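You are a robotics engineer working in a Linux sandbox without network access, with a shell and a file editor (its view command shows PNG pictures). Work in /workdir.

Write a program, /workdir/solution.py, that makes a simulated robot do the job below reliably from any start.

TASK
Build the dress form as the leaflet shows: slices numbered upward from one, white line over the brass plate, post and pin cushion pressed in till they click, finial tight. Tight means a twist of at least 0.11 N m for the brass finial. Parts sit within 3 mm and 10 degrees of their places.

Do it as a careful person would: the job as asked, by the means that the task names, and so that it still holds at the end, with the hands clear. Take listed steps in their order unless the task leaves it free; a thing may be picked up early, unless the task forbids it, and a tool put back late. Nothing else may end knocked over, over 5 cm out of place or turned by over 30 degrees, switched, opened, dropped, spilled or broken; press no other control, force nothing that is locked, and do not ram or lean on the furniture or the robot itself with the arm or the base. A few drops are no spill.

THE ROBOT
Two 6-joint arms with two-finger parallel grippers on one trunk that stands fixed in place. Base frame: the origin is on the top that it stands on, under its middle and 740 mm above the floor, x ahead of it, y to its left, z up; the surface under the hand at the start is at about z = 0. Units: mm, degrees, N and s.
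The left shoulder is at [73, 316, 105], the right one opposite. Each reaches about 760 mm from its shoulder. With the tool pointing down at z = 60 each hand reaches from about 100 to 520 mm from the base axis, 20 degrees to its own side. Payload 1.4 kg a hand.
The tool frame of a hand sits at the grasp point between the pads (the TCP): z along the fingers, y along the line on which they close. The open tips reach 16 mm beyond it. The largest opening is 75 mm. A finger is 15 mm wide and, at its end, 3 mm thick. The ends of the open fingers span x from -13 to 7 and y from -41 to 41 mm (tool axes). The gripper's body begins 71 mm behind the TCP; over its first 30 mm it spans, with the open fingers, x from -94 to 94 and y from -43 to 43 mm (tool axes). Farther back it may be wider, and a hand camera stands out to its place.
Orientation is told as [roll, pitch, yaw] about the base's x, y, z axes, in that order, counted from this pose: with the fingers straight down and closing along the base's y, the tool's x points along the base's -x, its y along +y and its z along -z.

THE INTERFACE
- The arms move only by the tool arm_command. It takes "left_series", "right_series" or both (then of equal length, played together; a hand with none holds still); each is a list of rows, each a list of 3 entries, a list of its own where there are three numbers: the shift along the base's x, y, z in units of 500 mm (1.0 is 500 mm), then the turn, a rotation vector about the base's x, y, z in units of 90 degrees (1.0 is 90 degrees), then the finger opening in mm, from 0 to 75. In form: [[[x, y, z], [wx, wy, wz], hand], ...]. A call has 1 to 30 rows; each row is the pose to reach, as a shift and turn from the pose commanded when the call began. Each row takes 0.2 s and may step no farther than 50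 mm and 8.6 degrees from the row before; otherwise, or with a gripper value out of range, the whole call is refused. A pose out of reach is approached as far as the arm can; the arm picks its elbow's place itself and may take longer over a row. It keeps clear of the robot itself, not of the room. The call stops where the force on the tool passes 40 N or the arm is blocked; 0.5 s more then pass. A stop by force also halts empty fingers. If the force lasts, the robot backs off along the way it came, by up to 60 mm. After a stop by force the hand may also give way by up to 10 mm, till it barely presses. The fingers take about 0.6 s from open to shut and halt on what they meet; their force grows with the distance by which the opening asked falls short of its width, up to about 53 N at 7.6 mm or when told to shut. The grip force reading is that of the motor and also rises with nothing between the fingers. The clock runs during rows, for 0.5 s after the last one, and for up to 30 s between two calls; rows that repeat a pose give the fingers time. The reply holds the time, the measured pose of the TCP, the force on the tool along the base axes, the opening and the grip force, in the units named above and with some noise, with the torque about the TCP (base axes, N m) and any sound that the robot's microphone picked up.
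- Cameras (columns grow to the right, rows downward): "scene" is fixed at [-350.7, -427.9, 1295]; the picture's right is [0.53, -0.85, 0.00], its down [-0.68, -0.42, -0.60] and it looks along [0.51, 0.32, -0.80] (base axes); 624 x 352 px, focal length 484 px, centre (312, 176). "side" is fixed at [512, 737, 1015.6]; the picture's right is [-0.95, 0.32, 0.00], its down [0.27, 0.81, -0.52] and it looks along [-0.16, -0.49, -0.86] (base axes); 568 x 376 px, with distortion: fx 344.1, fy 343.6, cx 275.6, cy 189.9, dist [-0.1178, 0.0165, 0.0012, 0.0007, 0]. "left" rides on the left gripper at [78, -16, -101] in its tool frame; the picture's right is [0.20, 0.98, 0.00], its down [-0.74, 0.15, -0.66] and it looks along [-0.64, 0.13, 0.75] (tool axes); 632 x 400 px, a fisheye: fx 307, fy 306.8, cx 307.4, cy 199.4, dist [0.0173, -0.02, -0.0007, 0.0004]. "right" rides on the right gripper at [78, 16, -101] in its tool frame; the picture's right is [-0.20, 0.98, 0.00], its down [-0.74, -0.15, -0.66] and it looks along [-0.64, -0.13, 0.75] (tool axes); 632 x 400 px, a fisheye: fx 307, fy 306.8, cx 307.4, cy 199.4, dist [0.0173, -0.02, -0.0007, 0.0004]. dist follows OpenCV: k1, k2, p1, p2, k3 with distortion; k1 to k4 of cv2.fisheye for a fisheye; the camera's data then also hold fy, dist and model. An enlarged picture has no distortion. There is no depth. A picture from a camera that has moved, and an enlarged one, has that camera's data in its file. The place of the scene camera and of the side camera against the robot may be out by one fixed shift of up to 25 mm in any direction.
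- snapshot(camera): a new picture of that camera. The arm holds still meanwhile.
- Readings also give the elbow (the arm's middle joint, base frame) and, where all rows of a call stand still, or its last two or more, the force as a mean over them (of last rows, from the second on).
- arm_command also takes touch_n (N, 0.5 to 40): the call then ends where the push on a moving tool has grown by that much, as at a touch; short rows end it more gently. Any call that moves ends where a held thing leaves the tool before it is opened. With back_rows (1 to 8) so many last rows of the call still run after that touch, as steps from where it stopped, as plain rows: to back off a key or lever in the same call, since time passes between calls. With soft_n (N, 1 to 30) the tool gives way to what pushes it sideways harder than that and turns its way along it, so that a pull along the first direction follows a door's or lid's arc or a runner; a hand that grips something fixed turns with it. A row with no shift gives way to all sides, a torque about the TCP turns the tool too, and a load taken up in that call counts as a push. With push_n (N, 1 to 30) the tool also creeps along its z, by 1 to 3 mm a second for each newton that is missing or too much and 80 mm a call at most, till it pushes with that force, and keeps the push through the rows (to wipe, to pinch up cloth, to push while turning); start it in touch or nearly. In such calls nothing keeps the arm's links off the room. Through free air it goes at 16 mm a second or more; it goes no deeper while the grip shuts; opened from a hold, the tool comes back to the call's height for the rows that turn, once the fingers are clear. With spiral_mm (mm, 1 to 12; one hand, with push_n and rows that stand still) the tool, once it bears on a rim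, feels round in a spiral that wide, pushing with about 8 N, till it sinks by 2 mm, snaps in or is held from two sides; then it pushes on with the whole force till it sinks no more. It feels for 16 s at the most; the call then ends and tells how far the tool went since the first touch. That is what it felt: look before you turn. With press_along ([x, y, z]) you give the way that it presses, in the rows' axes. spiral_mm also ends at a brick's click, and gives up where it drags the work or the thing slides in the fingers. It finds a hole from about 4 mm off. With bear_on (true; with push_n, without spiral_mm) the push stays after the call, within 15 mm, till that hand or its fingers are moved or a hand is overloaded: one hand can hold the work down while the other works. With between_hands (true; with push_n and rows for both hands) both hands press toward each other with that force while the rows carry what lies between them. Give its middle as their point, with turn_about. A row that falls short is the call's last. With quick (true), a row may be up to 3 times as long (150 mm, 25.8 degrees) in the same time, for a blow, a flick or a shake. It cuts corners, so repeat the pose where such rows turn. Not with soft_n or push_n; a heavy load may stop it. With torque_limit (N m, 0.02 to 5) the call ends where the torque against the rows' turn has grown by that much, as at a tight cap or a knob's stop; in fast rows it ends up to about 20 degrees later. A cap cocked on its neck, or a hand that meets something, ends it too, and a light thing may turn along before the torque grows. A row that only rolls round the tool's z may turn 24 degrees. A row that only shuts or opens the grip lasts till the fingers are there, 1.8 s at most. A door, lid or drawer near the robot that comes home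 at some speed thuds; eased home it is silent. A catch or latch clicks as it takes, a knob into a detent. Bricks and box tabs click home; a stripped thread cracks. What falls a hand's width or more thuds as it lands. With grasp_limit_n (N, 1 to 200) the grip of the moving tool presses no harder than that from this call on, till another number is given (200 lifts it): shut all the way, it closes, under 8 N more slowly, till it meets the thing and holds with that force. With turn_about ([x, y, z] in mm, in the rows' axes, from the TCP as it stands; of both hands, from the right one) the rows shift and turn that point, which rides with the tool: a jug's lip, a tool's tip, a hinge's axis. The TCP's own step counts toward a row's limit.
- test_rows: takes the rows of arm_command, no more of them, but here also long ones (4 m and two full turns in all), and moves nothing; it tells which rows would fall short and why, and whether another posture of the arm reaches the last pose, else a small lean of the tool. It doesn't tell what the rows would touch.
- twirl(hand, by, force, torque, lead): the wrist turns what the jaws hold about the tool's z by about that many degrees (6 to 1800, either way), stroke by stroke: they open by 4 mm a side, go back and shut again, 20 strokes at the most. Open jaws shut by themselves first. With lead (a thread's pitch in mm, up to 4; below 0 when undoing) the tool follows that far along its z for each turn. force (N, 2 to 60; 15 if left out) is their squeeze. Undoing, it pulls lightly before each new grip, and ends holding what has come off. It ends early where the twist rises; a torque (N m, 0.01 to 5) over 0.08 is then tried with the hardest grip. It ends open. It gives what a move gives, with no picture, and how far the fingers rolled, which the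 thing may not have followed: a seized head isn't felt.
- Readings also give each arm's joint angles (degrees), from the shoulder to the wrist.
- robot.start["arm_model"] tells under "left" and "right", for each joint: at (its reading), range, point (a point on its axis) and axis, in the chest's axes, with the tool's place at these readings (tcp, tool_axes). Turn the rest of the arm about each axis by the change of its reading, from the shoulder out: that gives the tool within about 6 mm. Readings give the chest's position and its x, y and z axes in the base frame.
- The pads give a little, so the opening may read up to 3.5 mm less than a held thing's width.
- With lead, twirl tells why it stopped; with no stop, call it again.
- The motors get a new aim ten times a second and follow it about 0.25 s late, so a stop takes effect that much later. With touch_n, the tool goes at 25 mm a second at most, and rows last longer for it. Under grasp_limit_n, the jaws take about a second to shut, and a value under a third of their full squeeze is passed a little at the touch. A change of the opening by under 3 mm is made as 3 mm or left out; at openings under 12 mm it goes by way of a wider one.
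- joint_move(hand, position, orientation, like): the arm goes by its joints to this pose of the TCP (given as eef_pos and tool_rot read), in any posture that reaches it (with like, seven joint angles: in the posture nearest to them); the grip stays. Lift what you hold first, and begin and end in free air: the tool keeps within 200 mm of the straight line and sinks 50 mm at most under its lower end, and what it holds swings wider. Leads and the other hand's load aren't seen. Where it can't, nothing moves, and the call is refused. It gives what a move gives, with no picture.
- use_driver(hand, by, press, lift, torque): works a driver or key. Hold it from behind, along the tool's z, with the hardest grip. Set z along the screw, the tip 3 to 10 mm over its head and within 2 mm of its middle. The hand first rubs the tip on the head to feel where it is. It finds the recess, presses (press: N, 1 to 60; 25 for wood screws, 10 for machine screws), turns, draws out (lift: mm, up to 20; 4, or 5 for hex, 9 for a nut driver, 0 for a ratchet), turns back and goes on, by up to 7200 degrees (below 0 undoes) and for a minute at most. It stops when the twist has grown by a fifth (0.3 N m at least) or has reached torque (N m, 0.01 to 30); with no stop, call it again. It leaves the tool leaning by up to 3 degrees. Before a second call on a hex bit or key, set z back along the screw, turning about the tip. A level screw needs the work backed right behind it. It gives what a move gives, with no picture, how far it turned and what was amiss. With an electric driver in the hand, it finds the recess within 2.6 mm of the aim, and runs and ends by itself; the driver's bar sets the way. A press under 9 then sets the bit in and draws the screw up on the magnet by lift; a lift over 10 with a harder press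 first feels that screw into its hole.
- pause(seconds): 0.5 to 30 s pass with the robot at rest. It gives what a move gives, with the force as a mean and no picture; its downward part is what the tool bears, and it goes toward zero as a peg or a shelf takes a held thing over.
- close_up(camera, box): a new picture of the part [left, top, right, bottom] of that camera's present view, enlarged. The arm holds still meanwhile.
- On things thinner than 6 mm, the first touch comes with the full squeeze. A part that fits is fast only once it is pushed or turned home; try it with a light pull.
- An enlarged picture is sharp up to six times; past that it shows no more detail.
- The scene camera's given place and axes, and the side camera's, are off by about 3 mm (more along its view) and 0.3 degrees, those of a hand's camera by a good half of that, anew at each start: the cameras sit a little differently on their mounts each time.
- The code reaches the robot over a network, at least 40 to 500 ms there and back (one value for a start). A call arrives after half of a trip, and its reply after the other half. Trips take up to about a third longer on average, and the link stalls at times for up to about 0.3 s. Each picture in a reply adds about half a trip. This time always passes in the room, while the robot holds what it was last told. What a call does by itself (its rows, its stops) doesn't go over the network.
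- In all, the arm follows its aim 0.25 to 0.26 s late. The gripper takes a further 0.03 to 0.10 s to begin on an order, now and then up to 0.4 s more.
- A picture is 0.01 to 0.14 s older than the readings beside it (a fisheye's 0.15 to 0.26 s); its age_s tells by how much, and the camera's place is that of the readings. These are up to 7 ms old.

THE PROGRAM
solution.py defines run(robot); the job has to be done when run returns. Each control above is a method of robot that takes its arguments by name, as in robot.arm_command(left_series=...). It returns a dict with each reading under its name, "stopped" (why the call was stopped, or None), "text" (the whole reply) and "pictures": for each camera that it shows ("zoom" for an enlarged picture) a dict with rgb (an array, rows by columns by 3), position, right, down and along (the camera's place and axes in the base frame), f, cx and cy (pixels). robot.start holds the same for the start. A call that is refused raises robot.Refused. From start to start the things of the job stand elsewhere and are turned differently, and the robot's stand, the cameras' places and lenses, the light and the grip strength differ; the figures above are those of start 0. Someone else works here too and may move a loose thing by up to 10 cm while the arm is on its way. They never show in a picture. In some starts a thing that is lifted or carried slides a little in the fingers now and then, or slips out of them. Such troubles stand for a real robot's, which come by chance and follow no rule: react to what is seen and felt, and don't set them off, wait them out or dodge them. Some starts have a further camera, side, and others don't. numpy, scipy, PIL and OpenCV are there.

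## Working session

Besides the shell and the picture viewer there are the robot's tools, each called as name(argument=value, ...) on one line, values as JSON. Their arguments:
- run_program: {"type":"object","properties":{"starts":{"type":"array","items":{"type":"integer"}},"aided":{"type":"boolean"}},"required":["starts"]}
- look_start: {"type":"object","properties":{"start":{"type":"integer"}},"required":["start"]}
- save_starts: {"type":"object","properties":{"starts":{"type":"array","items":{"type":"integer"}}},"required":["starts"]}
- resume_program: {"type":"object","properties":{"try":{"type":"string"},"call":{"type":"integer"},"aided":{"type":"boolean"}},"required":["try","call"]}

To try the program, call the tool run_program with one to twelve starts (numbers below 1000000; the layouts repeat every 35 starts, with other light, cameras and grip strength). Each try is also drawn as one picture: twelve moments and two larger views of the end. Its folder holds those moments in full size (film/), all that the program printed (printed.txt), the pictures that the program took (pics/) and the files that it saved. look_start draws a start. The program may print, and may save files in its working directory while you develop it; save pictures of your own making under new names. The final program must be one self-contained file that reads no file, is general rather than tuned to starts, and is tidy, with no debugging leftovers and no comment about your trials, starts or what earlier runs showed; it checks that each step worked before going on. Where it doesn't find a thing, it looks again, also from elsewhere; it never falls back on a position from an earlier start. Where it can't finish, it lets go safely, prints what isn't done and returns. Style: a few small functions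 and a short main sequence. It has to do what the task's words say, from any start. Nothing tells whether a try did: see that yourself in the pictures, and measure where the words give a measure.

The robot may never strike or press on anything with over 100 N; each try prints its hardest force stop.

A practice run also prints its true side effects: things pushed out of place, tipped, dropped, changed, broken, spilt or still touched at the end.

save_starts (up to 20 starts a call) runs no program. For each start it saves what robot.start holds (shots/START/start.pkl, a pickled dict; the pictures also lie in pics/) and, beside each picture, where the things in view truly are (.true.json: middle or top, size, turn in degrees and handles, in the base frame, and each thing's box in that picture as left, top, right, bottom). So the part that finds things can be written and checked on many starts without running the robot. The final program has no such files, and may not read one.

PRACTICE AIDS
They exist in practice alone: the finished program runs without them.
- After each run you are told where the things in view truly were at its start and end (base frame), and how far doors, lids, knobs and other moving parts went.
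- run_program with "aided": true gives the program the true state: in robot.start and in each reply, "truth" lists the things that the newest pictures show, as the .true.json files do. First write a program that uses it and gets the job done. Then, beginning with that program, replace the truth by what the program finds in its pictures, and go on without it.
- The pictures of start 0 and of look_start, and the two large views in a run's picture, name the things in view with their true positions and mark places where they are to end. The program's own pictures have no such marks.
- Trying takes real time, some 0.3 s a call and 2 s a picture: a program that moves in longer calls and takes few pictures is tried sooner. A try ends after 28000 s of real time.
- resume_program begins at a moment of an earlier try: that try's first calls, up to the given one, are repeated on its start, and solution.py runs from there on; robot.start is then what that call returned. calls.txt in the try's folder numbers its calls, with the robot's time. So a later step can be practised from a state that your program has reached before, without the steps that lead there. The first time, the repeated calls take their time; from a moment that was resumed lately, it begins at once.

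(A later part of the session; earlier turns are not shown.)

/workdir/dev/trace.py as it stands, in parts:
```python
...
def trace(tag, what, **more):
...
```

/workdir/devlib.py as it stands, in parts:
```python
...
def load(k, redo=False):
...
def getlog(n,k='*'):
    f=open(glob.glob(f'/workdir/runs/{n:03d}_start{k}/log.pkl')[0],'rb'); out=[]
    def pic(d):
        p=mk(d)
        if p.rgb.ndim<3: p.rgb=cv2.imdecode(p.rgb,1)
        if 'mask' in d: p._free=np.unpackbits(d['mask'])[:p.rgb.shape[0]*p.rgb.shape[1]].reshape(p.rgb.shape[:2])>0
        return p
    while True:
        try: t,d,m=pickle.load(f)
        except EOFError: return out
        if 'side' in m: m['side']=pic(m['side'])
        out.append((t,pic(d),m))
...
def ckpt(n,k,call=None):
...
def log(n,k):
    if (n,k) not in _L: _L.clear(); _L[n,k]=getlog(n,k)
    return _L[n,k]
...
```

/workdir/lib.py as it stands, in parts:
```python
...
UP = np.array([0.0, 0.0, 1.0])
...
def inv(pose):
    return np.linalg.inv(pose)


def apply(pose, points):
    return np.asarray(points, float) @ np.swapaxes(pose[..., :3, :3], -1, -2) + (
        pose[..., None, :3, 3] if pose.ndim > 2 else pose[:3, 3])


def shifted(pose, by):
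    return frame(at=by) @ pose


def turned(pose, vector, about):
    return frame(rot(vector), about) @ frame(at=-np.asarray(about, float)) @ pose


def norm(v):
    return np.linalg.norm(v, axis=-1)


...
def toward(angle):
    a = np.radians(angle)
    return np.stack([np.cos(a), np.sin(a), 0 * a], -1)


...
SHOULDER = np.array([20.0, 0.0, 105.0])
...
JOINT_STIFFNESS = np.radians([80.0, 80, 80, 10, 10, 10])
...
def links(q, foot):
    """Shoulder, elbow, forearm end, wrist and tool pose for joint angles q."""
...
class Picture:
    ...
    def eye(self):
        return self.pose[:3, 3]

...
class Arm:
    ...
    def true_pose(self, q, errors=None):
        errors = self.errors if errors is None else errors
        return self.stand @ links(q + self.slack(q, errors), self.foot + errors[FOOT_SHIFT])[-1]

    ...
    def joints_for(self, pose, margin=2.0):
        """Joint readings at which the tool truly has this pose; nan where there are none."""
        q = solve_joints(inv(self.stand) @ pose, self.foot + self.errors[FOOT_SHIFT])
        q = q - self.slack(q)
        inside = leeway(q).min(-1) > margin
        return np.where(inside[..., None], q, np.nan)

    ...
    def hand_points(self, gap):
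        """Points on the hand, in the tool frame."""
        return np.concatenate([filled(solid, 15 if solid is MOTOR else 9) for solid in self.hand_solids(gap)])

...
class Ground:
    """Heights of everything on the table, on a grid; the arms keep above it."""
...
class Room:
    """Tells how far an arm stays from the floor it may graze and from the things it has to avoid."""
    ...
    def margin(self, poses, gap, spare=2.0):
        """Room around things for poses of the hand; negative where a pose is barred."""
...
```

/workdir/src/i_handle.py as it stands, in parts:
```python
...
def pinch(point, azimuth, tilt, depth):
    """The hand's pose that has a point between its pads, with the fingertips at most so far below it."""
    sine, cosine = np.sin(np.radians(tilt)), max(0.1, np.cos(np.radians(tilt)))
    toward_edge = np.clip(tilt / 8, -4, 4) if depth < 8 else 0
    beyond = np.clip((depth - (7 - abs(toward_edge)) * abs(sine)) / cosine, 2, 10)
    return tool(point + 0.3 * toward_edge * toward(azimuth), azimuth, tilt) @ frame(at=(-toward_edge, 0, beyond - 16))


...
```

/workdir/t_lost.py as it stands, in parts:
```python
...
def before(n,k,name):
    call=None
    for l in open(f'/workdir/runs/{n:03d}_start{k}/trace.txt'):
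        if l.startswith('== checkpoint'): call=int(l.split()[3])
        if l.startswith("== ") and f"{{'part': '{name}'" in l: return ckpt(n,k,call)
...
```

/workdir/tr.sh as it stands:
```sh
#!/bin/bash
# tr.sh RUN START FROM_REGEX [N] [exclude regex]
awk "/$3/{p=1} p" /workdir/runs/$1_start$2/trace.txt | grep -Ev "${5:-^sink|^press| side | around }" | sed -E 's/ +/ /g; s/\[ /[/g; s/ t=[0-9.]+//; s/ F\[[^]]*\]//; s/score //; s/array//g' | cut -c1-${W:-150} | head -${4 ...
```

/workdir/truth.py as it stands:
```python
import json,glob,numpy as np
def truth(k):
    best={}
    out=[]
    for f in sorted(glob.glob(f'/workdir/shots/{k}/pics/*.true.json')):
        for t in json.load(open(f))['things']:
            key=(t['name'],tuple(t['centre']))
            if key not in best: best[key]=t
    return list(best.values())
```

```bash
cd /workdir && export OMP_NUM_THREADS=1 OPENBLAS_NUM_THREADS=1 && grep -c "robot's body" runs/0{32,33,35,39,42,43,44}_start*/trace.txt | grep -v ":0"; cat > t_press.py <<'EOF'
from devlib import *
import re,sys
for n,k in [(44,20),(44,24),(44,27),(44,23),(44,29),(44,21)]+[(39,k) for k in (7,9,10,11,16,4,8,14)]+[(35,k) for k in (18,1,3,6,17)]:
    T=open(f'runs/{n:03d}_start{k}/trace.txt').read()
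    T=T[T.index("== mount {'part': 'pin cushion'"):T.index("== mount {'part': 'post'")]
    b=ckpt(n,k); arm=b.builder
    f=open(f'runs/{n:03d}_start{k}/log.pkl','rb'); J=[]
    last=max(map(int,re.findall(r'^#(\d+)',T,re.M)))
    for _ in range(last+1): J.append(pickle.load(f)[1]['joints'])
    segs=re.split(r'(?m)^#(\d+) align',T)
    out=[]
    for i,s in zip(segs[1::2],segs[2::2]):
        F=[int(x) for x in re.findall(r'force=(\d+)',s)]
        if not F: continue
        short="robot's body" in s
        pose=shifted(arm.true_pose(J[int(i)]),-17*UP); o=arm.joints_for(pose,-5)
        slopes = (links(o + 0.01 * np.eye(6), arm.foot)[-1][:, 2, 3] - links(o, arm.foot)[-1][2, 3]) / 0.01
        line=f"{n}:{k} {'SHORT' if short else 'ok   '} snap={'snap' in s} q={o.round()} "
        for force in (max(F),max(F)+5):
            g=o - force * slopes * np.degrees(1e-3) / JOINT_STIFFNESS
            L=links(g,arm.foot); H=apply(L[-1],arm.hand_points(35)); low=H[H[:,2].argmin()]
            post = H - arm.foot - UP * np.clip(H[..., 2:], 0, SHOULDER[2]); be=apply(inv(L[0]),H); be[:,2]-=np.clip(be[:,2],0,264)
            line+=f"| F{force} low {low.round()} col {norm(post).min():.0f} up {norm(be).min():.0f} "
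        out.append(line)
    print('\n'.join(out if len(out)<4 else out[:1]+out[4:5]+out[-2:]).replace('  ',' '))
EOF
python3 t_press.py; awk '/mount.*pin cushion/{p=1} /mount.*post/{exit} p' runs/044_start24/trace.txt | grep -E "^press|^!!|STUCK|^fetch" | sed -E 's/ +/ /g; s/ t=[0-9.]+//' | cut -c1-130 | tail -8; grep "40 N\|force" runs/044_start24/trace.txt | grep "^!!" | cut -c1-250
```

```text
runs/035_start7/trace.txt:15
runs/044_start20/trace.txt:1
runs/044_start24/trace.txt:10
runs/044_start25/trace.txt:6
44:20 SHORT snap=True q=[ 19. -19. 143. 28.  7.  4.] | F16 low [242. 356. -16.] col 64 up 51 | F21 low [225. 349. -23.] col 54 up 41 
44:24 SHORT snap=False q=[ 22. -16. 142. 28.  2.  4.] | F16 low [247. 356. -17.] col 70 up 55 | F21 low [231. 350. -24.] col 60 up 46 
44:24 SHORT snap=False q=[ 22. -17. 142. 29.  2.  3.] | F16 low [245. 354. -16.] col 67 up 52 | F21 low [228. 348. -23.] col 56 up 42 
44:24 SHORT snap=False q=[ 23. -15. 141. 30.  1.  3.] | F16 low [248. 357. -16.] col 72 up 55 | F21 low [233. 351. -22.] col 62 up 46 
44:24 SHORT snap=True q=[ 23. -15. 141. 30.  1.  3.] | F16 low [247. 356. -15.] col 71 up 55 | F21 low [232. 350. -22.] col 61 up 45 
44:27 ok  snap=True q=[ -2. -2. 129. 47.  2.  2.] | F16 low [268. 276. -9.] col 104 up 84 | F21 low [264. 276. -14.] col 102 up 81 
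44:23 ok  snap=True q=[ 40. 12. 114. 45. -1. -0.] | F11 low [ 264. -102.  -9.] col 175 up 150 | F16 low [ 259. -107. -16.] col 172 up 147 
44:29 ok  snap=True q=[-15. 17. 106. 47.  4.  3.] | F21 low [346. 209. -27.] col 198 up 169 | F26 low [338. 210. -35.] col 195 up 166 
44:21 ok  snap=True q=[-32. 23. 99. 48.  2.  5.] | F16 low [338. 107. -23.] col 233 up 194 | F21 low [330. 111. -33.] col 229 up 191 
39:7 ok  snap=True q=[ 20.  1. 125. 46.  3.  2.] | F16 low [277. 361. -10.] col 121 up 100 | F21 low [273. 359. -16.] col 119 up 98 
39:9 ok  snap=True q=[ 24. -1. 128. 44.  1. -4.] | F16 low [ 265. -226.  -9.] col 114 up 94 | F21 low [ 259. -229. -15.] col 110 up 90 
39:10 ok  snap=True q=[-32. 18. 104. 41.  1.  4.] | F21 low [318. 115. -30.] col 209 up 180 | F26 low [307. 122. -39.] col 202 up 174 
39:11 ok  snap=False q=[ -2. -8. 134. 41.  2.  6.] | F36 low [239. 277. -28.] col 69 up 51 | F41 low [230. 277. -32.] col 65 up 47 
39:11 ok  snap=False q=[ -2. -8. 134. 41.  2.  6.] | F36 low [238. 276. -28.] col 68 up 50 | F41 low [229. 277. -32.] col 64 up 46 
39:11 ok  snap=True q=[ -1. -9. 135. 41.  2.  6.] | F21 low [248. 275. -14.] col 80 up 61 | F26 low [239. 275. -19.] col 75 up 57 
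39:16 ok  snap=True q=[ 25. -4. 129. 42.  3. -1.] | F16 low [260. 380. -7.] col 104 up 84 | F21 low [253. 376. -13.] col 100 up 80 
39:4 ok  snap=True q=[-35. 21. 101. 44.  4.  3.] | F16 low [327. 94. -23.] col 230 up 195 | F21 low [318. 100. -32.] col 225 up 190 
39:8 ok  snap=True q=[-32. 21. 101. 45. -0.  7.] | F16 low [350. 140. -24.] col 229 up 193 | F21 low [325. 108. -33.] col 224 up 189 
39:14 ok  snap=True q=[-14. 15. 109. 45.  1.  7.] | F11 low [356. 205. -10.] col 198 up 169 | F16 low [348. 207. -19.] col 195 up 166 
35:18 ok  snap=True q=[ -1. -12. 135. 41. -0.  4.] | F21 low [240. 315. -9.] col 76 up 57 | F26 low [232. 275. -13.] col 71 up 52 
35:1 ok  snap=True q=[-13. 15. 109. 45. -0.  6.] | F16 low [353. 250. -17.] col 195 up 168 | F21 low [341. 212. -25.] col 191 up 164 
35:3 ok  snap=True q=[-32. 26. 95. 51.  2.  3.] | F11 low [349. 99. -15.] col 245 up 197 | F16 low [343. 103. -25.] col 243 up 196 
35:6 ok  snap=True q=[-30. 27. 92. 55.  0.  7.] | F16 low [346. 104. -23.] col 250 up 199 | F21 low [357. 100. -33.] col 248 up 199 
35:17 ok  snap=True q=[ 18. -33. 164.  1.  3.  3.] | F16 low [227. 339. -59.] col 28 up 73 | F21 low [198. 329. -71.] col 14 up 67 
press left [279. 394.8 25.8] F[ 0.5 -1.1 13.9] gap 35.1 force=16
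!! short 418 ["left hand out of reach, approached as far as the arm can: row 2 (row 2: the arm would meet the robot's body; short 
STUCK left [281.1 396.2 27.9] F[ 0.4 -0.5 0.5] gap 35.1 
press left [280.5 395.6 26.9] F[0.8 0.6 6.6] gap 35.1 force=6
press left [280.1 395.3 26.5] F[ 0.6 0.7 11.4] gap 35.1 force=11
press left [278.9 394.7 25.8] F[ 0. 0.4 17. ] gap 35.1 force=16
!! short 442 ["left hand out of reach, approached as far as the arm can: row 2 (row 2: the arm would meet the robot's body; short 
!! call 442 ['heard: snap'] None
!! call 97 t=252.8 [] stopped in row 1 (left hand): the force on the tool passed its limit at 40 N (the readings are from after the stop); the commanded pose is now the measured one
```

```bash
cd /workdir && sed -n 88,104p runs/044_start24/calls.txt | tr '\n' ';'; W=170 ./tr.sh 044 24 "clear_way" 8; W=170 ./tr.sh 044 20 "mount.*post" 30 " side | around |^press|^sink|^error"| awk '/FAILED/{print;exit} {print}';  W=170 ./tr.sh 044 20 "mount.*slice 5" 40 " side | around |^press|^sink|^error|look" | awk '/align/{exit} {print}'; W=170 ./tr.sh 044 23 "mount.*cushion" 4;  W=170 ./tr.sh 044 23 "FAILED the post slipped" 22
```

```text
88 239.9 s arm_command;89 243.9 s arm_command;90 244.0 s close_up;91 245.6 s arm_command;92 246.7 s arm_command;93 247.7 s arm_command;94 248.7 s arm_command;95 249.8 s arm_command;96 251.6 s arm_command;97 252.8 s arm_command;98 257.7 s arm_command;99 258.7 s arm_command;100 260.3 s arm_command;101 260.5 s close_up;102 261.8 s pause;103 271.2 s arm_command;104 277.5 s arm_command;== clear_way {'part': (), 'cpu': 130}
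== checkpoint call 87 cpu=134 before after clear_way ()
== turn_base {'part': (), 'cpu': 134}
#5 base base 0.78 at [322.9 442. 10.3] lean 1 moved [0.3 0.3 0.9] [0. 0.1 0.2]
!! call 97 [] stopped in row 1 (left hand): the force on the tool passed its limit at 40 N (the readings are from after the stop); the commanded pose is now the measured 
#6 base base 0.80 at [327.9 432.9 9.8] lean 0 moved [-0.5 -0.4 -0.6] [0. -0. 0.2]
== checkpoint call 102 cpu=135 before after turn_base ()
== mount {'part': 'pin cushion', 'cpu': 135}
== mount {'part': 'post', 'cpu': 612}
#78 ends post 0.77 at [487.2 819.4 26.7] lean 90 moved [-0.3 0.1 -0.4] [-0.1 -0.1 -0.1]
tip [85. 4.] {}
fetch left [389.4 664. 149.8] gap 74.9 part=post cost=[4.7 0.1] tilt=45.0
#79 look post 0.63 at [488.2 819.8 27.3] lean 90 moved [1. 0.3 0.6] [0.2 0.1 0.1]
at left [487.2 685.4 35.1] gap 22.1 off=[0.6 -0.3 -0.5]
gripped left [487.3 685.1 35.4] gap 9.3 want=10.0
#80 held post 0.86 at [485. 796.1 78.7] lean 90 moved [0.1 0. 1.7] [0.2 0.1 -0.1]
FAILED the post sits badly in the fingers {}
== mount {'part': 'slice 5', 'cpu': 689}
restage left [290. 420.8 335. ] gap 25.0 part=slice 5 hooks to=[-94. -34.2 0. ] tilt=54.0 askew=0.0
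hooked left [325.2 903.3 37.3] gap 0.0 off=[2.2 1.2 9.5]
dragged left [229.2 866. 30.4] gap 0.0 off=[-93.8 -36.1 2.7]
found [262. 885. 0.] {'slice 5': (0.77, ([326., 909., 7.]))}
restage left [348.1 699.5 104. ] gap 74.9 part=slice 5 hooks to=[-137.9 -24.3 0. ] tilt=54.0 askew=40.5
hooked left [320.3 898.4 28.9] gap 0.0 off=[0.1 1. 1.8]
dragged left [183.2 871.8 24.8] gap 0.0 off=[-136.9 -25.7 -2.2]
found [229. 888. 0.] {'slice 5': (0.67, ([303., 896., 10.]))}
restage left [227.5 730.9 163.2] gap 74.9 part=slice 5 nips to=[-70. -121.2 8. ] tilt=48.0 askew=-0.0
!! call 793 [] stopped in row 1 (left hand): the held thing left the tool; the commanded pose is now the measured one
hooked left [305.8 899.2 20.7] gap 39.4 off=[1.7 2.7 0.7]
dragged left [233.1 775.7 31.1] gap 39.0 off=[-71. -120.9 11.2]
found [256. 814. 0.] {'slice 5': (0.81, ([241., 796., 15.]))}
restage left [63.8 746.2 102.6] gap 74.9 part=slice 5 to=[90. 620. 0.] cost=12.3 lean=[0.8 0. ] tilt=[40.7 40. ]
at left [251.9 786.1 34.5] gap 24.0 off=[0. 0.9 -0.5]
gripped left [252.4 785.9 33.7] gap 15.0 want=16.5
#219 held slice 5 0.88 at [234.6 773.8 62.2] lean 1 moved [-0. -0. -0.9] [-0.5 0. 0.1]
#220 held slice 5 0.87 at [110. 615.4 62.1] lean 1 moved [-1.1 0.1 0.7] [-0.2 0.5 -0.2]
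put left [100.6 632.7 25.4] gap 15.0 off=[0.1 -0.9 -1.5]
FAILED the slice 5 cannot be grasped the right way {}
#222 base base 0.72 at [322.6 422.8 8.4] lean 0 moved [1.7 -2.5 1. ] [-0. -0. -0.8]
fetch left [259.3 521.5 106.6] gap 74.6 part=slice 5 cost=[5.8 4.3] tilt=40.0
at left [89.4 634.9 22.9] gap 23.7 off=[2.2 0.9 1. ]
gripped left [90.8 634.4 23.1] gap 15.4 want=16.5
#224 held slice 5 0.88 at [73.3 622.2 55.9] lean 1 moved [-0.4 0.2 -0.7] [-0.1 -0. 0. ]
#225 held slice 5 0.87 at [322.7 424.2 283. ] lean 1 moved [0.1 0.2 -0.3] [-0.3 0.1 0. ]
#226 held slice 5 0.84 at [323.4 422.9 272.8] lean 1 moved [0.1 -0. 0. ] [-0.2 -0.2 0.1]
== mount {'part': 'pin cushion', 'cpu': 199}
restage left [503.1 211. 78.6] gap 75.1 part=pin cushion to=[130. 80. 0.] cost=5.2 lean=[1.6 0. ] tilt=[36.6 35. ]
#27 look pin cushion -0.28 at [629. 220.8 -0.4] lean 2 moved [-4.2 -4.5 -0.5] [0.3 -0.4 0. ]
FAILED the pin cushion is not where it was {}
FAILED the post slipped out of the fingers {}
#62 base base 0.73 at [333.2 -55. 9.8] lean 0 moved [0.9 -2. 1.4] [-0. -0. -0.4]
found [166. 152. 0.] {'post': (0.5, ([162., 176., 15.]))}
#67 ends post 0.40 at [187. 307.6 15.6] lean 90 moved [46.7 258.7 0.8] [0. -0.3 -179.8]
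tip [47. 44.] {}
FAILED the post is not where it was {}
#68 base base 0.74 at [331.6 -53.5 9.7] lean 0 moved [-1.7 1.4 -0.1] [-0. -0. 0.3]
found [162. 176. 0.] {'post': (0.5, ([167., 173., 7.]))}
#73 ends post 0.56 at [146.1 46.3 5.7] lean 90 moved [0.8 0.2 -1.2] [0.3 -0. 0.2]
tip [61. 16.] {}
restage right [206.7 -337.4 191.2] gap 75.1 part=post to=[-11.2 -604.1 5. ] cost=15.5 lean=[89.8 90. ] tilt=[10.2 10. ]
#74 look post 0.64 at [145.9 46.3 5.9] lean 90 moved [-0.2 -0. 0.1] [-0. 0. -0.]
at right [163.9 153.6 18.8] gap 21.6 off=[-1. -0.2 -0.6]
gripped right [164.3 153.4 18.7] gap 9.2 want=10.0
#75 held post 0.54 at [143.9 36.8 58.2] lean 91 moved [-0.5 0.1 -1.1] [0.1 -0. -0.2]
#76 held post 0.87 at [-17. -602.8 67.5] lean 90 moved [-0.1 0.4 -0.3] [-0.1 0.2 -0.1]
put right [91.5 -567.1 19.2] gap 9.2 off=[-0.6 0. 0.1]
#77 look post 0.71 at [-11.9 -602.2 5. ] lean 90 moved [-0.7 2. -0. ] [-0. -0. 0.1]
fetch right [85.7 -569.1 79.4] gap 23.2 part=post cost=[0.5 0.1] tilt=65.0
#78 look post 0.67 at [-11.6 -602.9 5. ] lean 90 moved [0.3 -0.8 -0. ] [0. -0. 0.1]
at right [110.8 -558.6 16.2] gap 23.0 off=[0.1 -0.8 -0.4]
gripped right [110.6 -557.7 16.1] gap 9.5 want=10.0
```

```bash
cd /workdir && export OMP_NUM_THREADS=1 OPENBLAS_NUM_THREADS=1 && grep -n "def kit" -A32 src/f_things.py | cut -c1-200; grep -n "def lose" -B12 -A16 src/f_things.py; grep -n "^SHOULDER_AT\|^POST\|SHOULDER_AT =\|, SHOULDER_AT" src/f_things.py | head -3; grep -n "trace(" src/i_handle.py | tail -4; grep -n "trace(" src/j_job.py | cut -c1-220; cat > t_reach.py <<'EOF'
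from devlib import *
b=ckpt(44,25,111); arm=b.arms[0]; part=b.cushion
print(arm.foot, part.middle, norm((part.middle-arm.foot)[:2]), arm.errors.round(1))
room=Room(arm,Ground(),Ground())
for roll in (0,15,30,-30,36,45,-45,60):
    best=(0,0)
    for tilt in range(50,88,2):
        R=np.arange(660,800,1.0)
        pts=arm.foot+R[:,None]*toward(50.)+UP*(8+18*abs(np.sin(np.radians(roll))))
        h=np.array([turned(pinch(p,50,tilt,7),roll*toward(50.),p) for p in pts])
        ok=room.margin(h,42,-0.6)>0
        if ok.any(): best=max(best,(R[ok].max(),tilt))
    print(roll,best)
EOF
python3 t_reach.py
```

```text
154:def kit():
155-    """The loose things, in the leaflet's order."""
156-    top = SOCKET + 39 + 12 * SLICE
157-    cushion = turned_part("pin cushion", [(18, 0), (18, 12.4), *dome(18.4, 15, 13.4)[:13]], 8, 7, PIN, blind_hole=4,
158-                          discs=[(16, 19.7)], rests=DOME_RESTS, tints=((-0.15, 0.5, -0.28), DARK_WOOD))
159-    seams = [rim(oval(z, radius), oval(0, 1), oval(0, 1)) for z, radius in ((12.4, 17.5), (16, 18.4))]
160-    cushion.shape = np.concatenate([cushion.shape, *seams])
161-    return [cushion,
162-            square_post(),
163-            turned_part("collar", [(15, 0.6), (15, 8.2), (14.2, 9)], 5, 4.2, UP * SOCKET, rests=(0, 90), tints=((0.05, 0, 0.47),)),
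164-            turned_part("stem", [(13, 0), (15, 4), (15, 12), (14, 16), (11.5, 19), (22, 25), (22, 30)], 27.5, 9, UP * (SOCKET + 9),
165-                        discs=[(25, 21.9), (12, 14.7), (4, 14.7)], rests=(0, 72, 180), tints=(DARK_WOOD,)),
166-            *map(body_slice, range(1, 13)),
167-            turned_part("neck", [(14.2, 0.5), (14.2, 17), (13.2, 18)], 10, 8, UP * top, rests=(0, 90), tints=((0.27, -0.17, -0.14),)),
168-            turned_part("neck ring", [(16, 0.8), (16, 6.5), (14.5, 8)], 4.5, 3.7, UP * (top + 18),
169-                        rests=(0, 90), tints=((-0.13, 0.05, -0.07),)),
170-            turned_part("finial", [(12, 0), (12, 17.2), *dome(12.4, 17.2, 12.5)], 11, 7, UP * (top + 26), blind_hole=3.7,
171-                        discs=[(0, 11.7)], rests=DOME_RESTS, tints=((0.05, 0.02, 0.57),))]
172-
173-
174-MARKS = any_slice()
34-    seat: np.ndarray = None           # its place in the base's frame
35-    discs: list = field(default_factory=list)
36-    number: int = 0
37-    rests: tuple = (0,)               # the angles at which its axis can lean on a level floor
38-    tints: tuple = ()                 # its brightness, redness and yellowness against the boards; last, those of its underside
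39-    pose: np.ndarray = None
40-    mounted: bool = False
41-    former: np.ndarray = None         # while its pose is unknown: its last one, which the arms still avoid
42-    hints: list = field(default_factory=list)      # and where it may be: chance, place and how far from it
43-    tried: list = field(default_factory=list)      # the grasps by which it has been taken
44-    missed: list = field(default_factory=list)     # the places where it turned out not to be
45-
46:    def lose(self, *places):
47-        self.hints = [(0.3, place * [1, 1, 0], 150) for place in (*places, self.middle)]
48-        self.former, self.pose = self.last_pose, None
49-
50-    def miss(self):
51-        self.missed.append(self.middle)
52-        self.lose()
53-
54-    @property
55-    def last_pose(self):
56-        return self.former if self.pose is None else self.pose
57-
58-    @property
59-    def height(self):
60-        return self.solid[:, 2].max()
61-
62-    @property
9:SLICE, HOLE, PLATE, SOCKET, POST, SHOULDER_AT, BOARD = 13.0, 5.27, 10.0, 23.0, 258.0, 243.2, 8.0
129:    tip = loft([oval(z, radius) for radius, z in ((2.8, SHOULDER_AT + 4), (2.8, POST - 1.6), (1.8, POST))])
130:    bar = square_loft([(3.7, 0), (5, 1.3), (5, SHOULDER_AT), (3.1, SHOULDER_AT + 2.9)])
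304:    trace("restage", arm, part=part.name, to=pose[:3, 3], cost=cost, lean=[lean(part.pose), lean(pose)], tilt=[180 - lean(part.pose @ grasp), 180 - lean(pose @ grasp)])
368:    trace("restage", arm, part=part.name + " " + kind.__name__, to=shift, tilt=lean(part.pose @ grasp @ np.diag([1, -1, -1, 1])), askew=100 * (part.pose @ grasp)[2, 1])
374:    trace("hooked", arm, off=(arm.pose - hand)[:3, 3])
377:    trace("dragged", arm, off=(arm.pose - hand)[:3, 3])
20:    trace("side", guess.pictures[0], part=guess.model.name, pose=seen.pose, score=seen.score, was=guess.pose)
57:    trace("align", pictures[-3 + (len(pictures) > 2)] if len(pictures) > 2 else own, part=part.name, pose=pose, score=share(met[0]), was=hand @ arm.held, target=(target.name, found, share(met[1])), **({"side": picture
76:        trace("error", arm, error=error[:3, 3], turn=rotvec(error))
90:        trace("sink", arm, depth=(start - arm.pose)[2, 3], lead=lead, off=(arm.pose - start)[:2, 3], turn=rotvec(arm.pose @ inv(start)))
98:    trace("wiggle", arm)
118:        trace("press", arm, force=force)
129:    trace("base", picture, part="base", pose=fit.pose, score=fit.score, was=base.pose)
229:            trace("fetch", arm, part=part.name, cost=(total.min(), costs.min()), tilt=lean(choices[total.argmin()] @ np.diag([1, -1, -1, 1])))
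268:        trace("STUCK", arm)
311:    trace("down", arm, depth=depth_of(arm, entry), want=depth, off=(arm.pose - entry)[:2, 3])
338:    trace("top", picture, part="post", pose=fit.pose, score=fit.score, was=post.pose)
366:    trace("seat", picture, part=part.name, pose=fit.pose, score=fit.score, was=pose, merit=value)
411:    trace("finial", picture, part="finial", pose=fit.pose, score=fit.score, was=flat(finial.pose[:3, 3]))
446:    trace("swing", arm, a=wrap(heading(arm.pose[:3, 1]) - heading(hand[:3, 1])), T=100 * arm.value("wrist_torque"), stopped=str(stopped))
470:            trace("gap", round(gap, 1))
[ 60. 300.   0.] [478.84 878.38  13.77] 714.1068253013899 [-1.9  0.  -0.2 -2.9  1.7 -1.9  0.2 -0.1  0.  -0.   1.   0.3 -1.9 -4.5 -2.3  1.4]
0 (np.float64(692.0), 54)
15 (np.float64(692.0), 54)
30 (np.float64(684.0), 52)
-30 (np.float64(713.0), 60)
36 (np.float64(685.0), 52)
45 (np.float64(678.0), 50)
-45 (np.float64(725.0), 64)
60 (0, 0)
```

```bash
cd /workdir && export OMP_NUM_THREADS=1 OPENBLAS_NUM_THREADS=1 && python3 -c "
from devlib import *
L=[]
for k in range(20):
    s=pickle.load(open(f'shots/{k}/start.pkl','rb')); F=[np.array(s['arm_model'][n]['point'][0][:2]) for n in ('left','right')]
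    for t in truth(k):
        if any(w in t['name'] for w in ('slice','neck','collar','stem','cushion','finial')): L.append((round(min(norm(np.array(t['centre'][:2])-f) for f in F)),k,t['name'],t['centre']))
L.sort(reverse=True); print(len(L)); [print(l) for l in L[:12]]; print([l[0] for l in L if 'cush' in l[2] or 'finial' in l[2]])
"; sed -n 1,30p src/f_things.py | grep -n "DOME\|SWEEP"; grep -n "def without" -A22 src/b_pic.py; grep -n "class Failed" -A12 src/a_geom.py; grep -n "def locate" -A22 src/e_fit.py | head -60
```

```text
319
(687, 18, 'neck ring', [530.0, 801.0, 4.0])
(686, 7, 'neck ring', [451.0, 864.0, 4.0])
(655, 5, 'neck ring', [341.0, 892.0, 4.0])
(653, 16, 'neck ring', [325.0, 897.0, 4.0])
(645, 7, 'blue body slice', [244.0, 918.0, 7.0])
(640, 13, 'pink body slice', [460.0, 799.0, 7.0])
(624, 7, 'turned stem', [650.0, 98.0, 15.0])
(612, 8, 'linen neck', [637.0, -95.0, 9.0])
(609, 4, 'brass collar', [657.0, 420.0, 5.0])
(603, 7, 'brass collar', [538.0, 668.0, 5.0])
(599, 9, 'pink body slice', [640.0, 151.0, 7.0])
(590, 16, 'linen neck', [627.0, 137.0, 9.0])
[]
10:PIN, BOARD_SIZE, LEAFLET, SWEEP = np.array([0.0, -56.0, 0.0]), np.array([300.0, 290.0]), 420, 94
11:DARK_WOOD, DOME_RESTS = (-0.25, 0.05, -0.06), (0, *range(90, 181, 15))
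88:    def without(self, solids, margin=1.5):
89-        """A copy in which these solids hide what is behind them."""
90-        other = copy.copy(self)
91-        other._free, other._original = self.free & ~self.cover(solids, margin), self._original or self
92-        return other
93-
94-    def shows(self, pixels):
95-        height, width = self.free.shape
96-        u, v = np.moveaxis(np.rint(pixels).astype(int), -1, 0)
97-        return self.free[np.clip(v, 0, height - 1), np.clip(u, 0, width - 1)]
98-
99-    def colours(self, pixels, image=None):
100-        """Colours at an array of pixels."""
101-        image = self.rgb if image is None else image
102-        where = np.asarray(pixels, np.float32)
103-        rows = where if where.ndim == 3 else where.reshape(-1, 1, 2)
104-        found = cv2.remap(image, rows, None, cv2.INTER_LINEAR, borderMode=cv2.BORDER_REPLICATE)
105-        return found.reshape(where.shape[:-1] + image.shape[2:]).astype(np.float32)
106-
107-    def smoothed(self, pixels):
108-        """The picture on a logarithmic scale, blurred for sampling it in steps of so many pixels."""
109-        return blurred(self._original or self, blur_for(pixels))
110-
22:class Failed(Exception):
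23-    """A step did not work."""
24-
25-
26-class Blocked(Failed):
27-    """An arm found no way to a pose."""
28-
29-
30-class Missing(Exception):
31-    """A part is not to be found."""
32-
33-
34-# ---------------------------------------------------------------- geometry
187:def locate(*guesses, tries=2, step=1.0):
188-    """The best fit of a model near any of some guesses."""
189-    starts, fits = sorted((start for guess in guesses for start in likely_poses(guess, step)), key=lambda start: -start[0]), []
190-    for _, guess, start in starts[:tries]:
191-        play = [picture.play if len(guess.pictures) > 1 else 0.01 for picture in guess.pictures]
192-        (pose,), (met,) = fit_together([guess], [start], play, 2.5 * step)
193-        doubt = 0.005 * guess.gone(pose) @ guess.firmness @ guess.gone(pose)
194-        fits.append(Fit(pose, share(met), np.sum(met - 0.35 - doubt)))
195-    return max(fits, key=lambda fit: fit.weight)
196-
197-
198:def locate_widely(guess, turns, spread, plain=0.75):
199-    """Like locate; where the model is not plainly there, it is also sought farther off and turned about the pivot's axes."""
200-    fit, axes = locate(guess), guess.pivot[:3, :3]
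201-    if fit.score > plain:
202-        return fit
203-    wide = [Guess(guess.model, turned(guess.pose, axes @ turn, guess.pivot[:3, 3]), guess.pictures, spread, guess.pivot) for turn in turns]
204-    other = locate(*wide, tries=8, step=2.0).pose
205-    other = locate(Guess(guess.model, other, guess.pictures, guess.spread, frame(axes, guess.centre(other))))
206-    return other if other.weight > 1.2 * fit.weight and other.score > fit.score + 0.04 else fit
```

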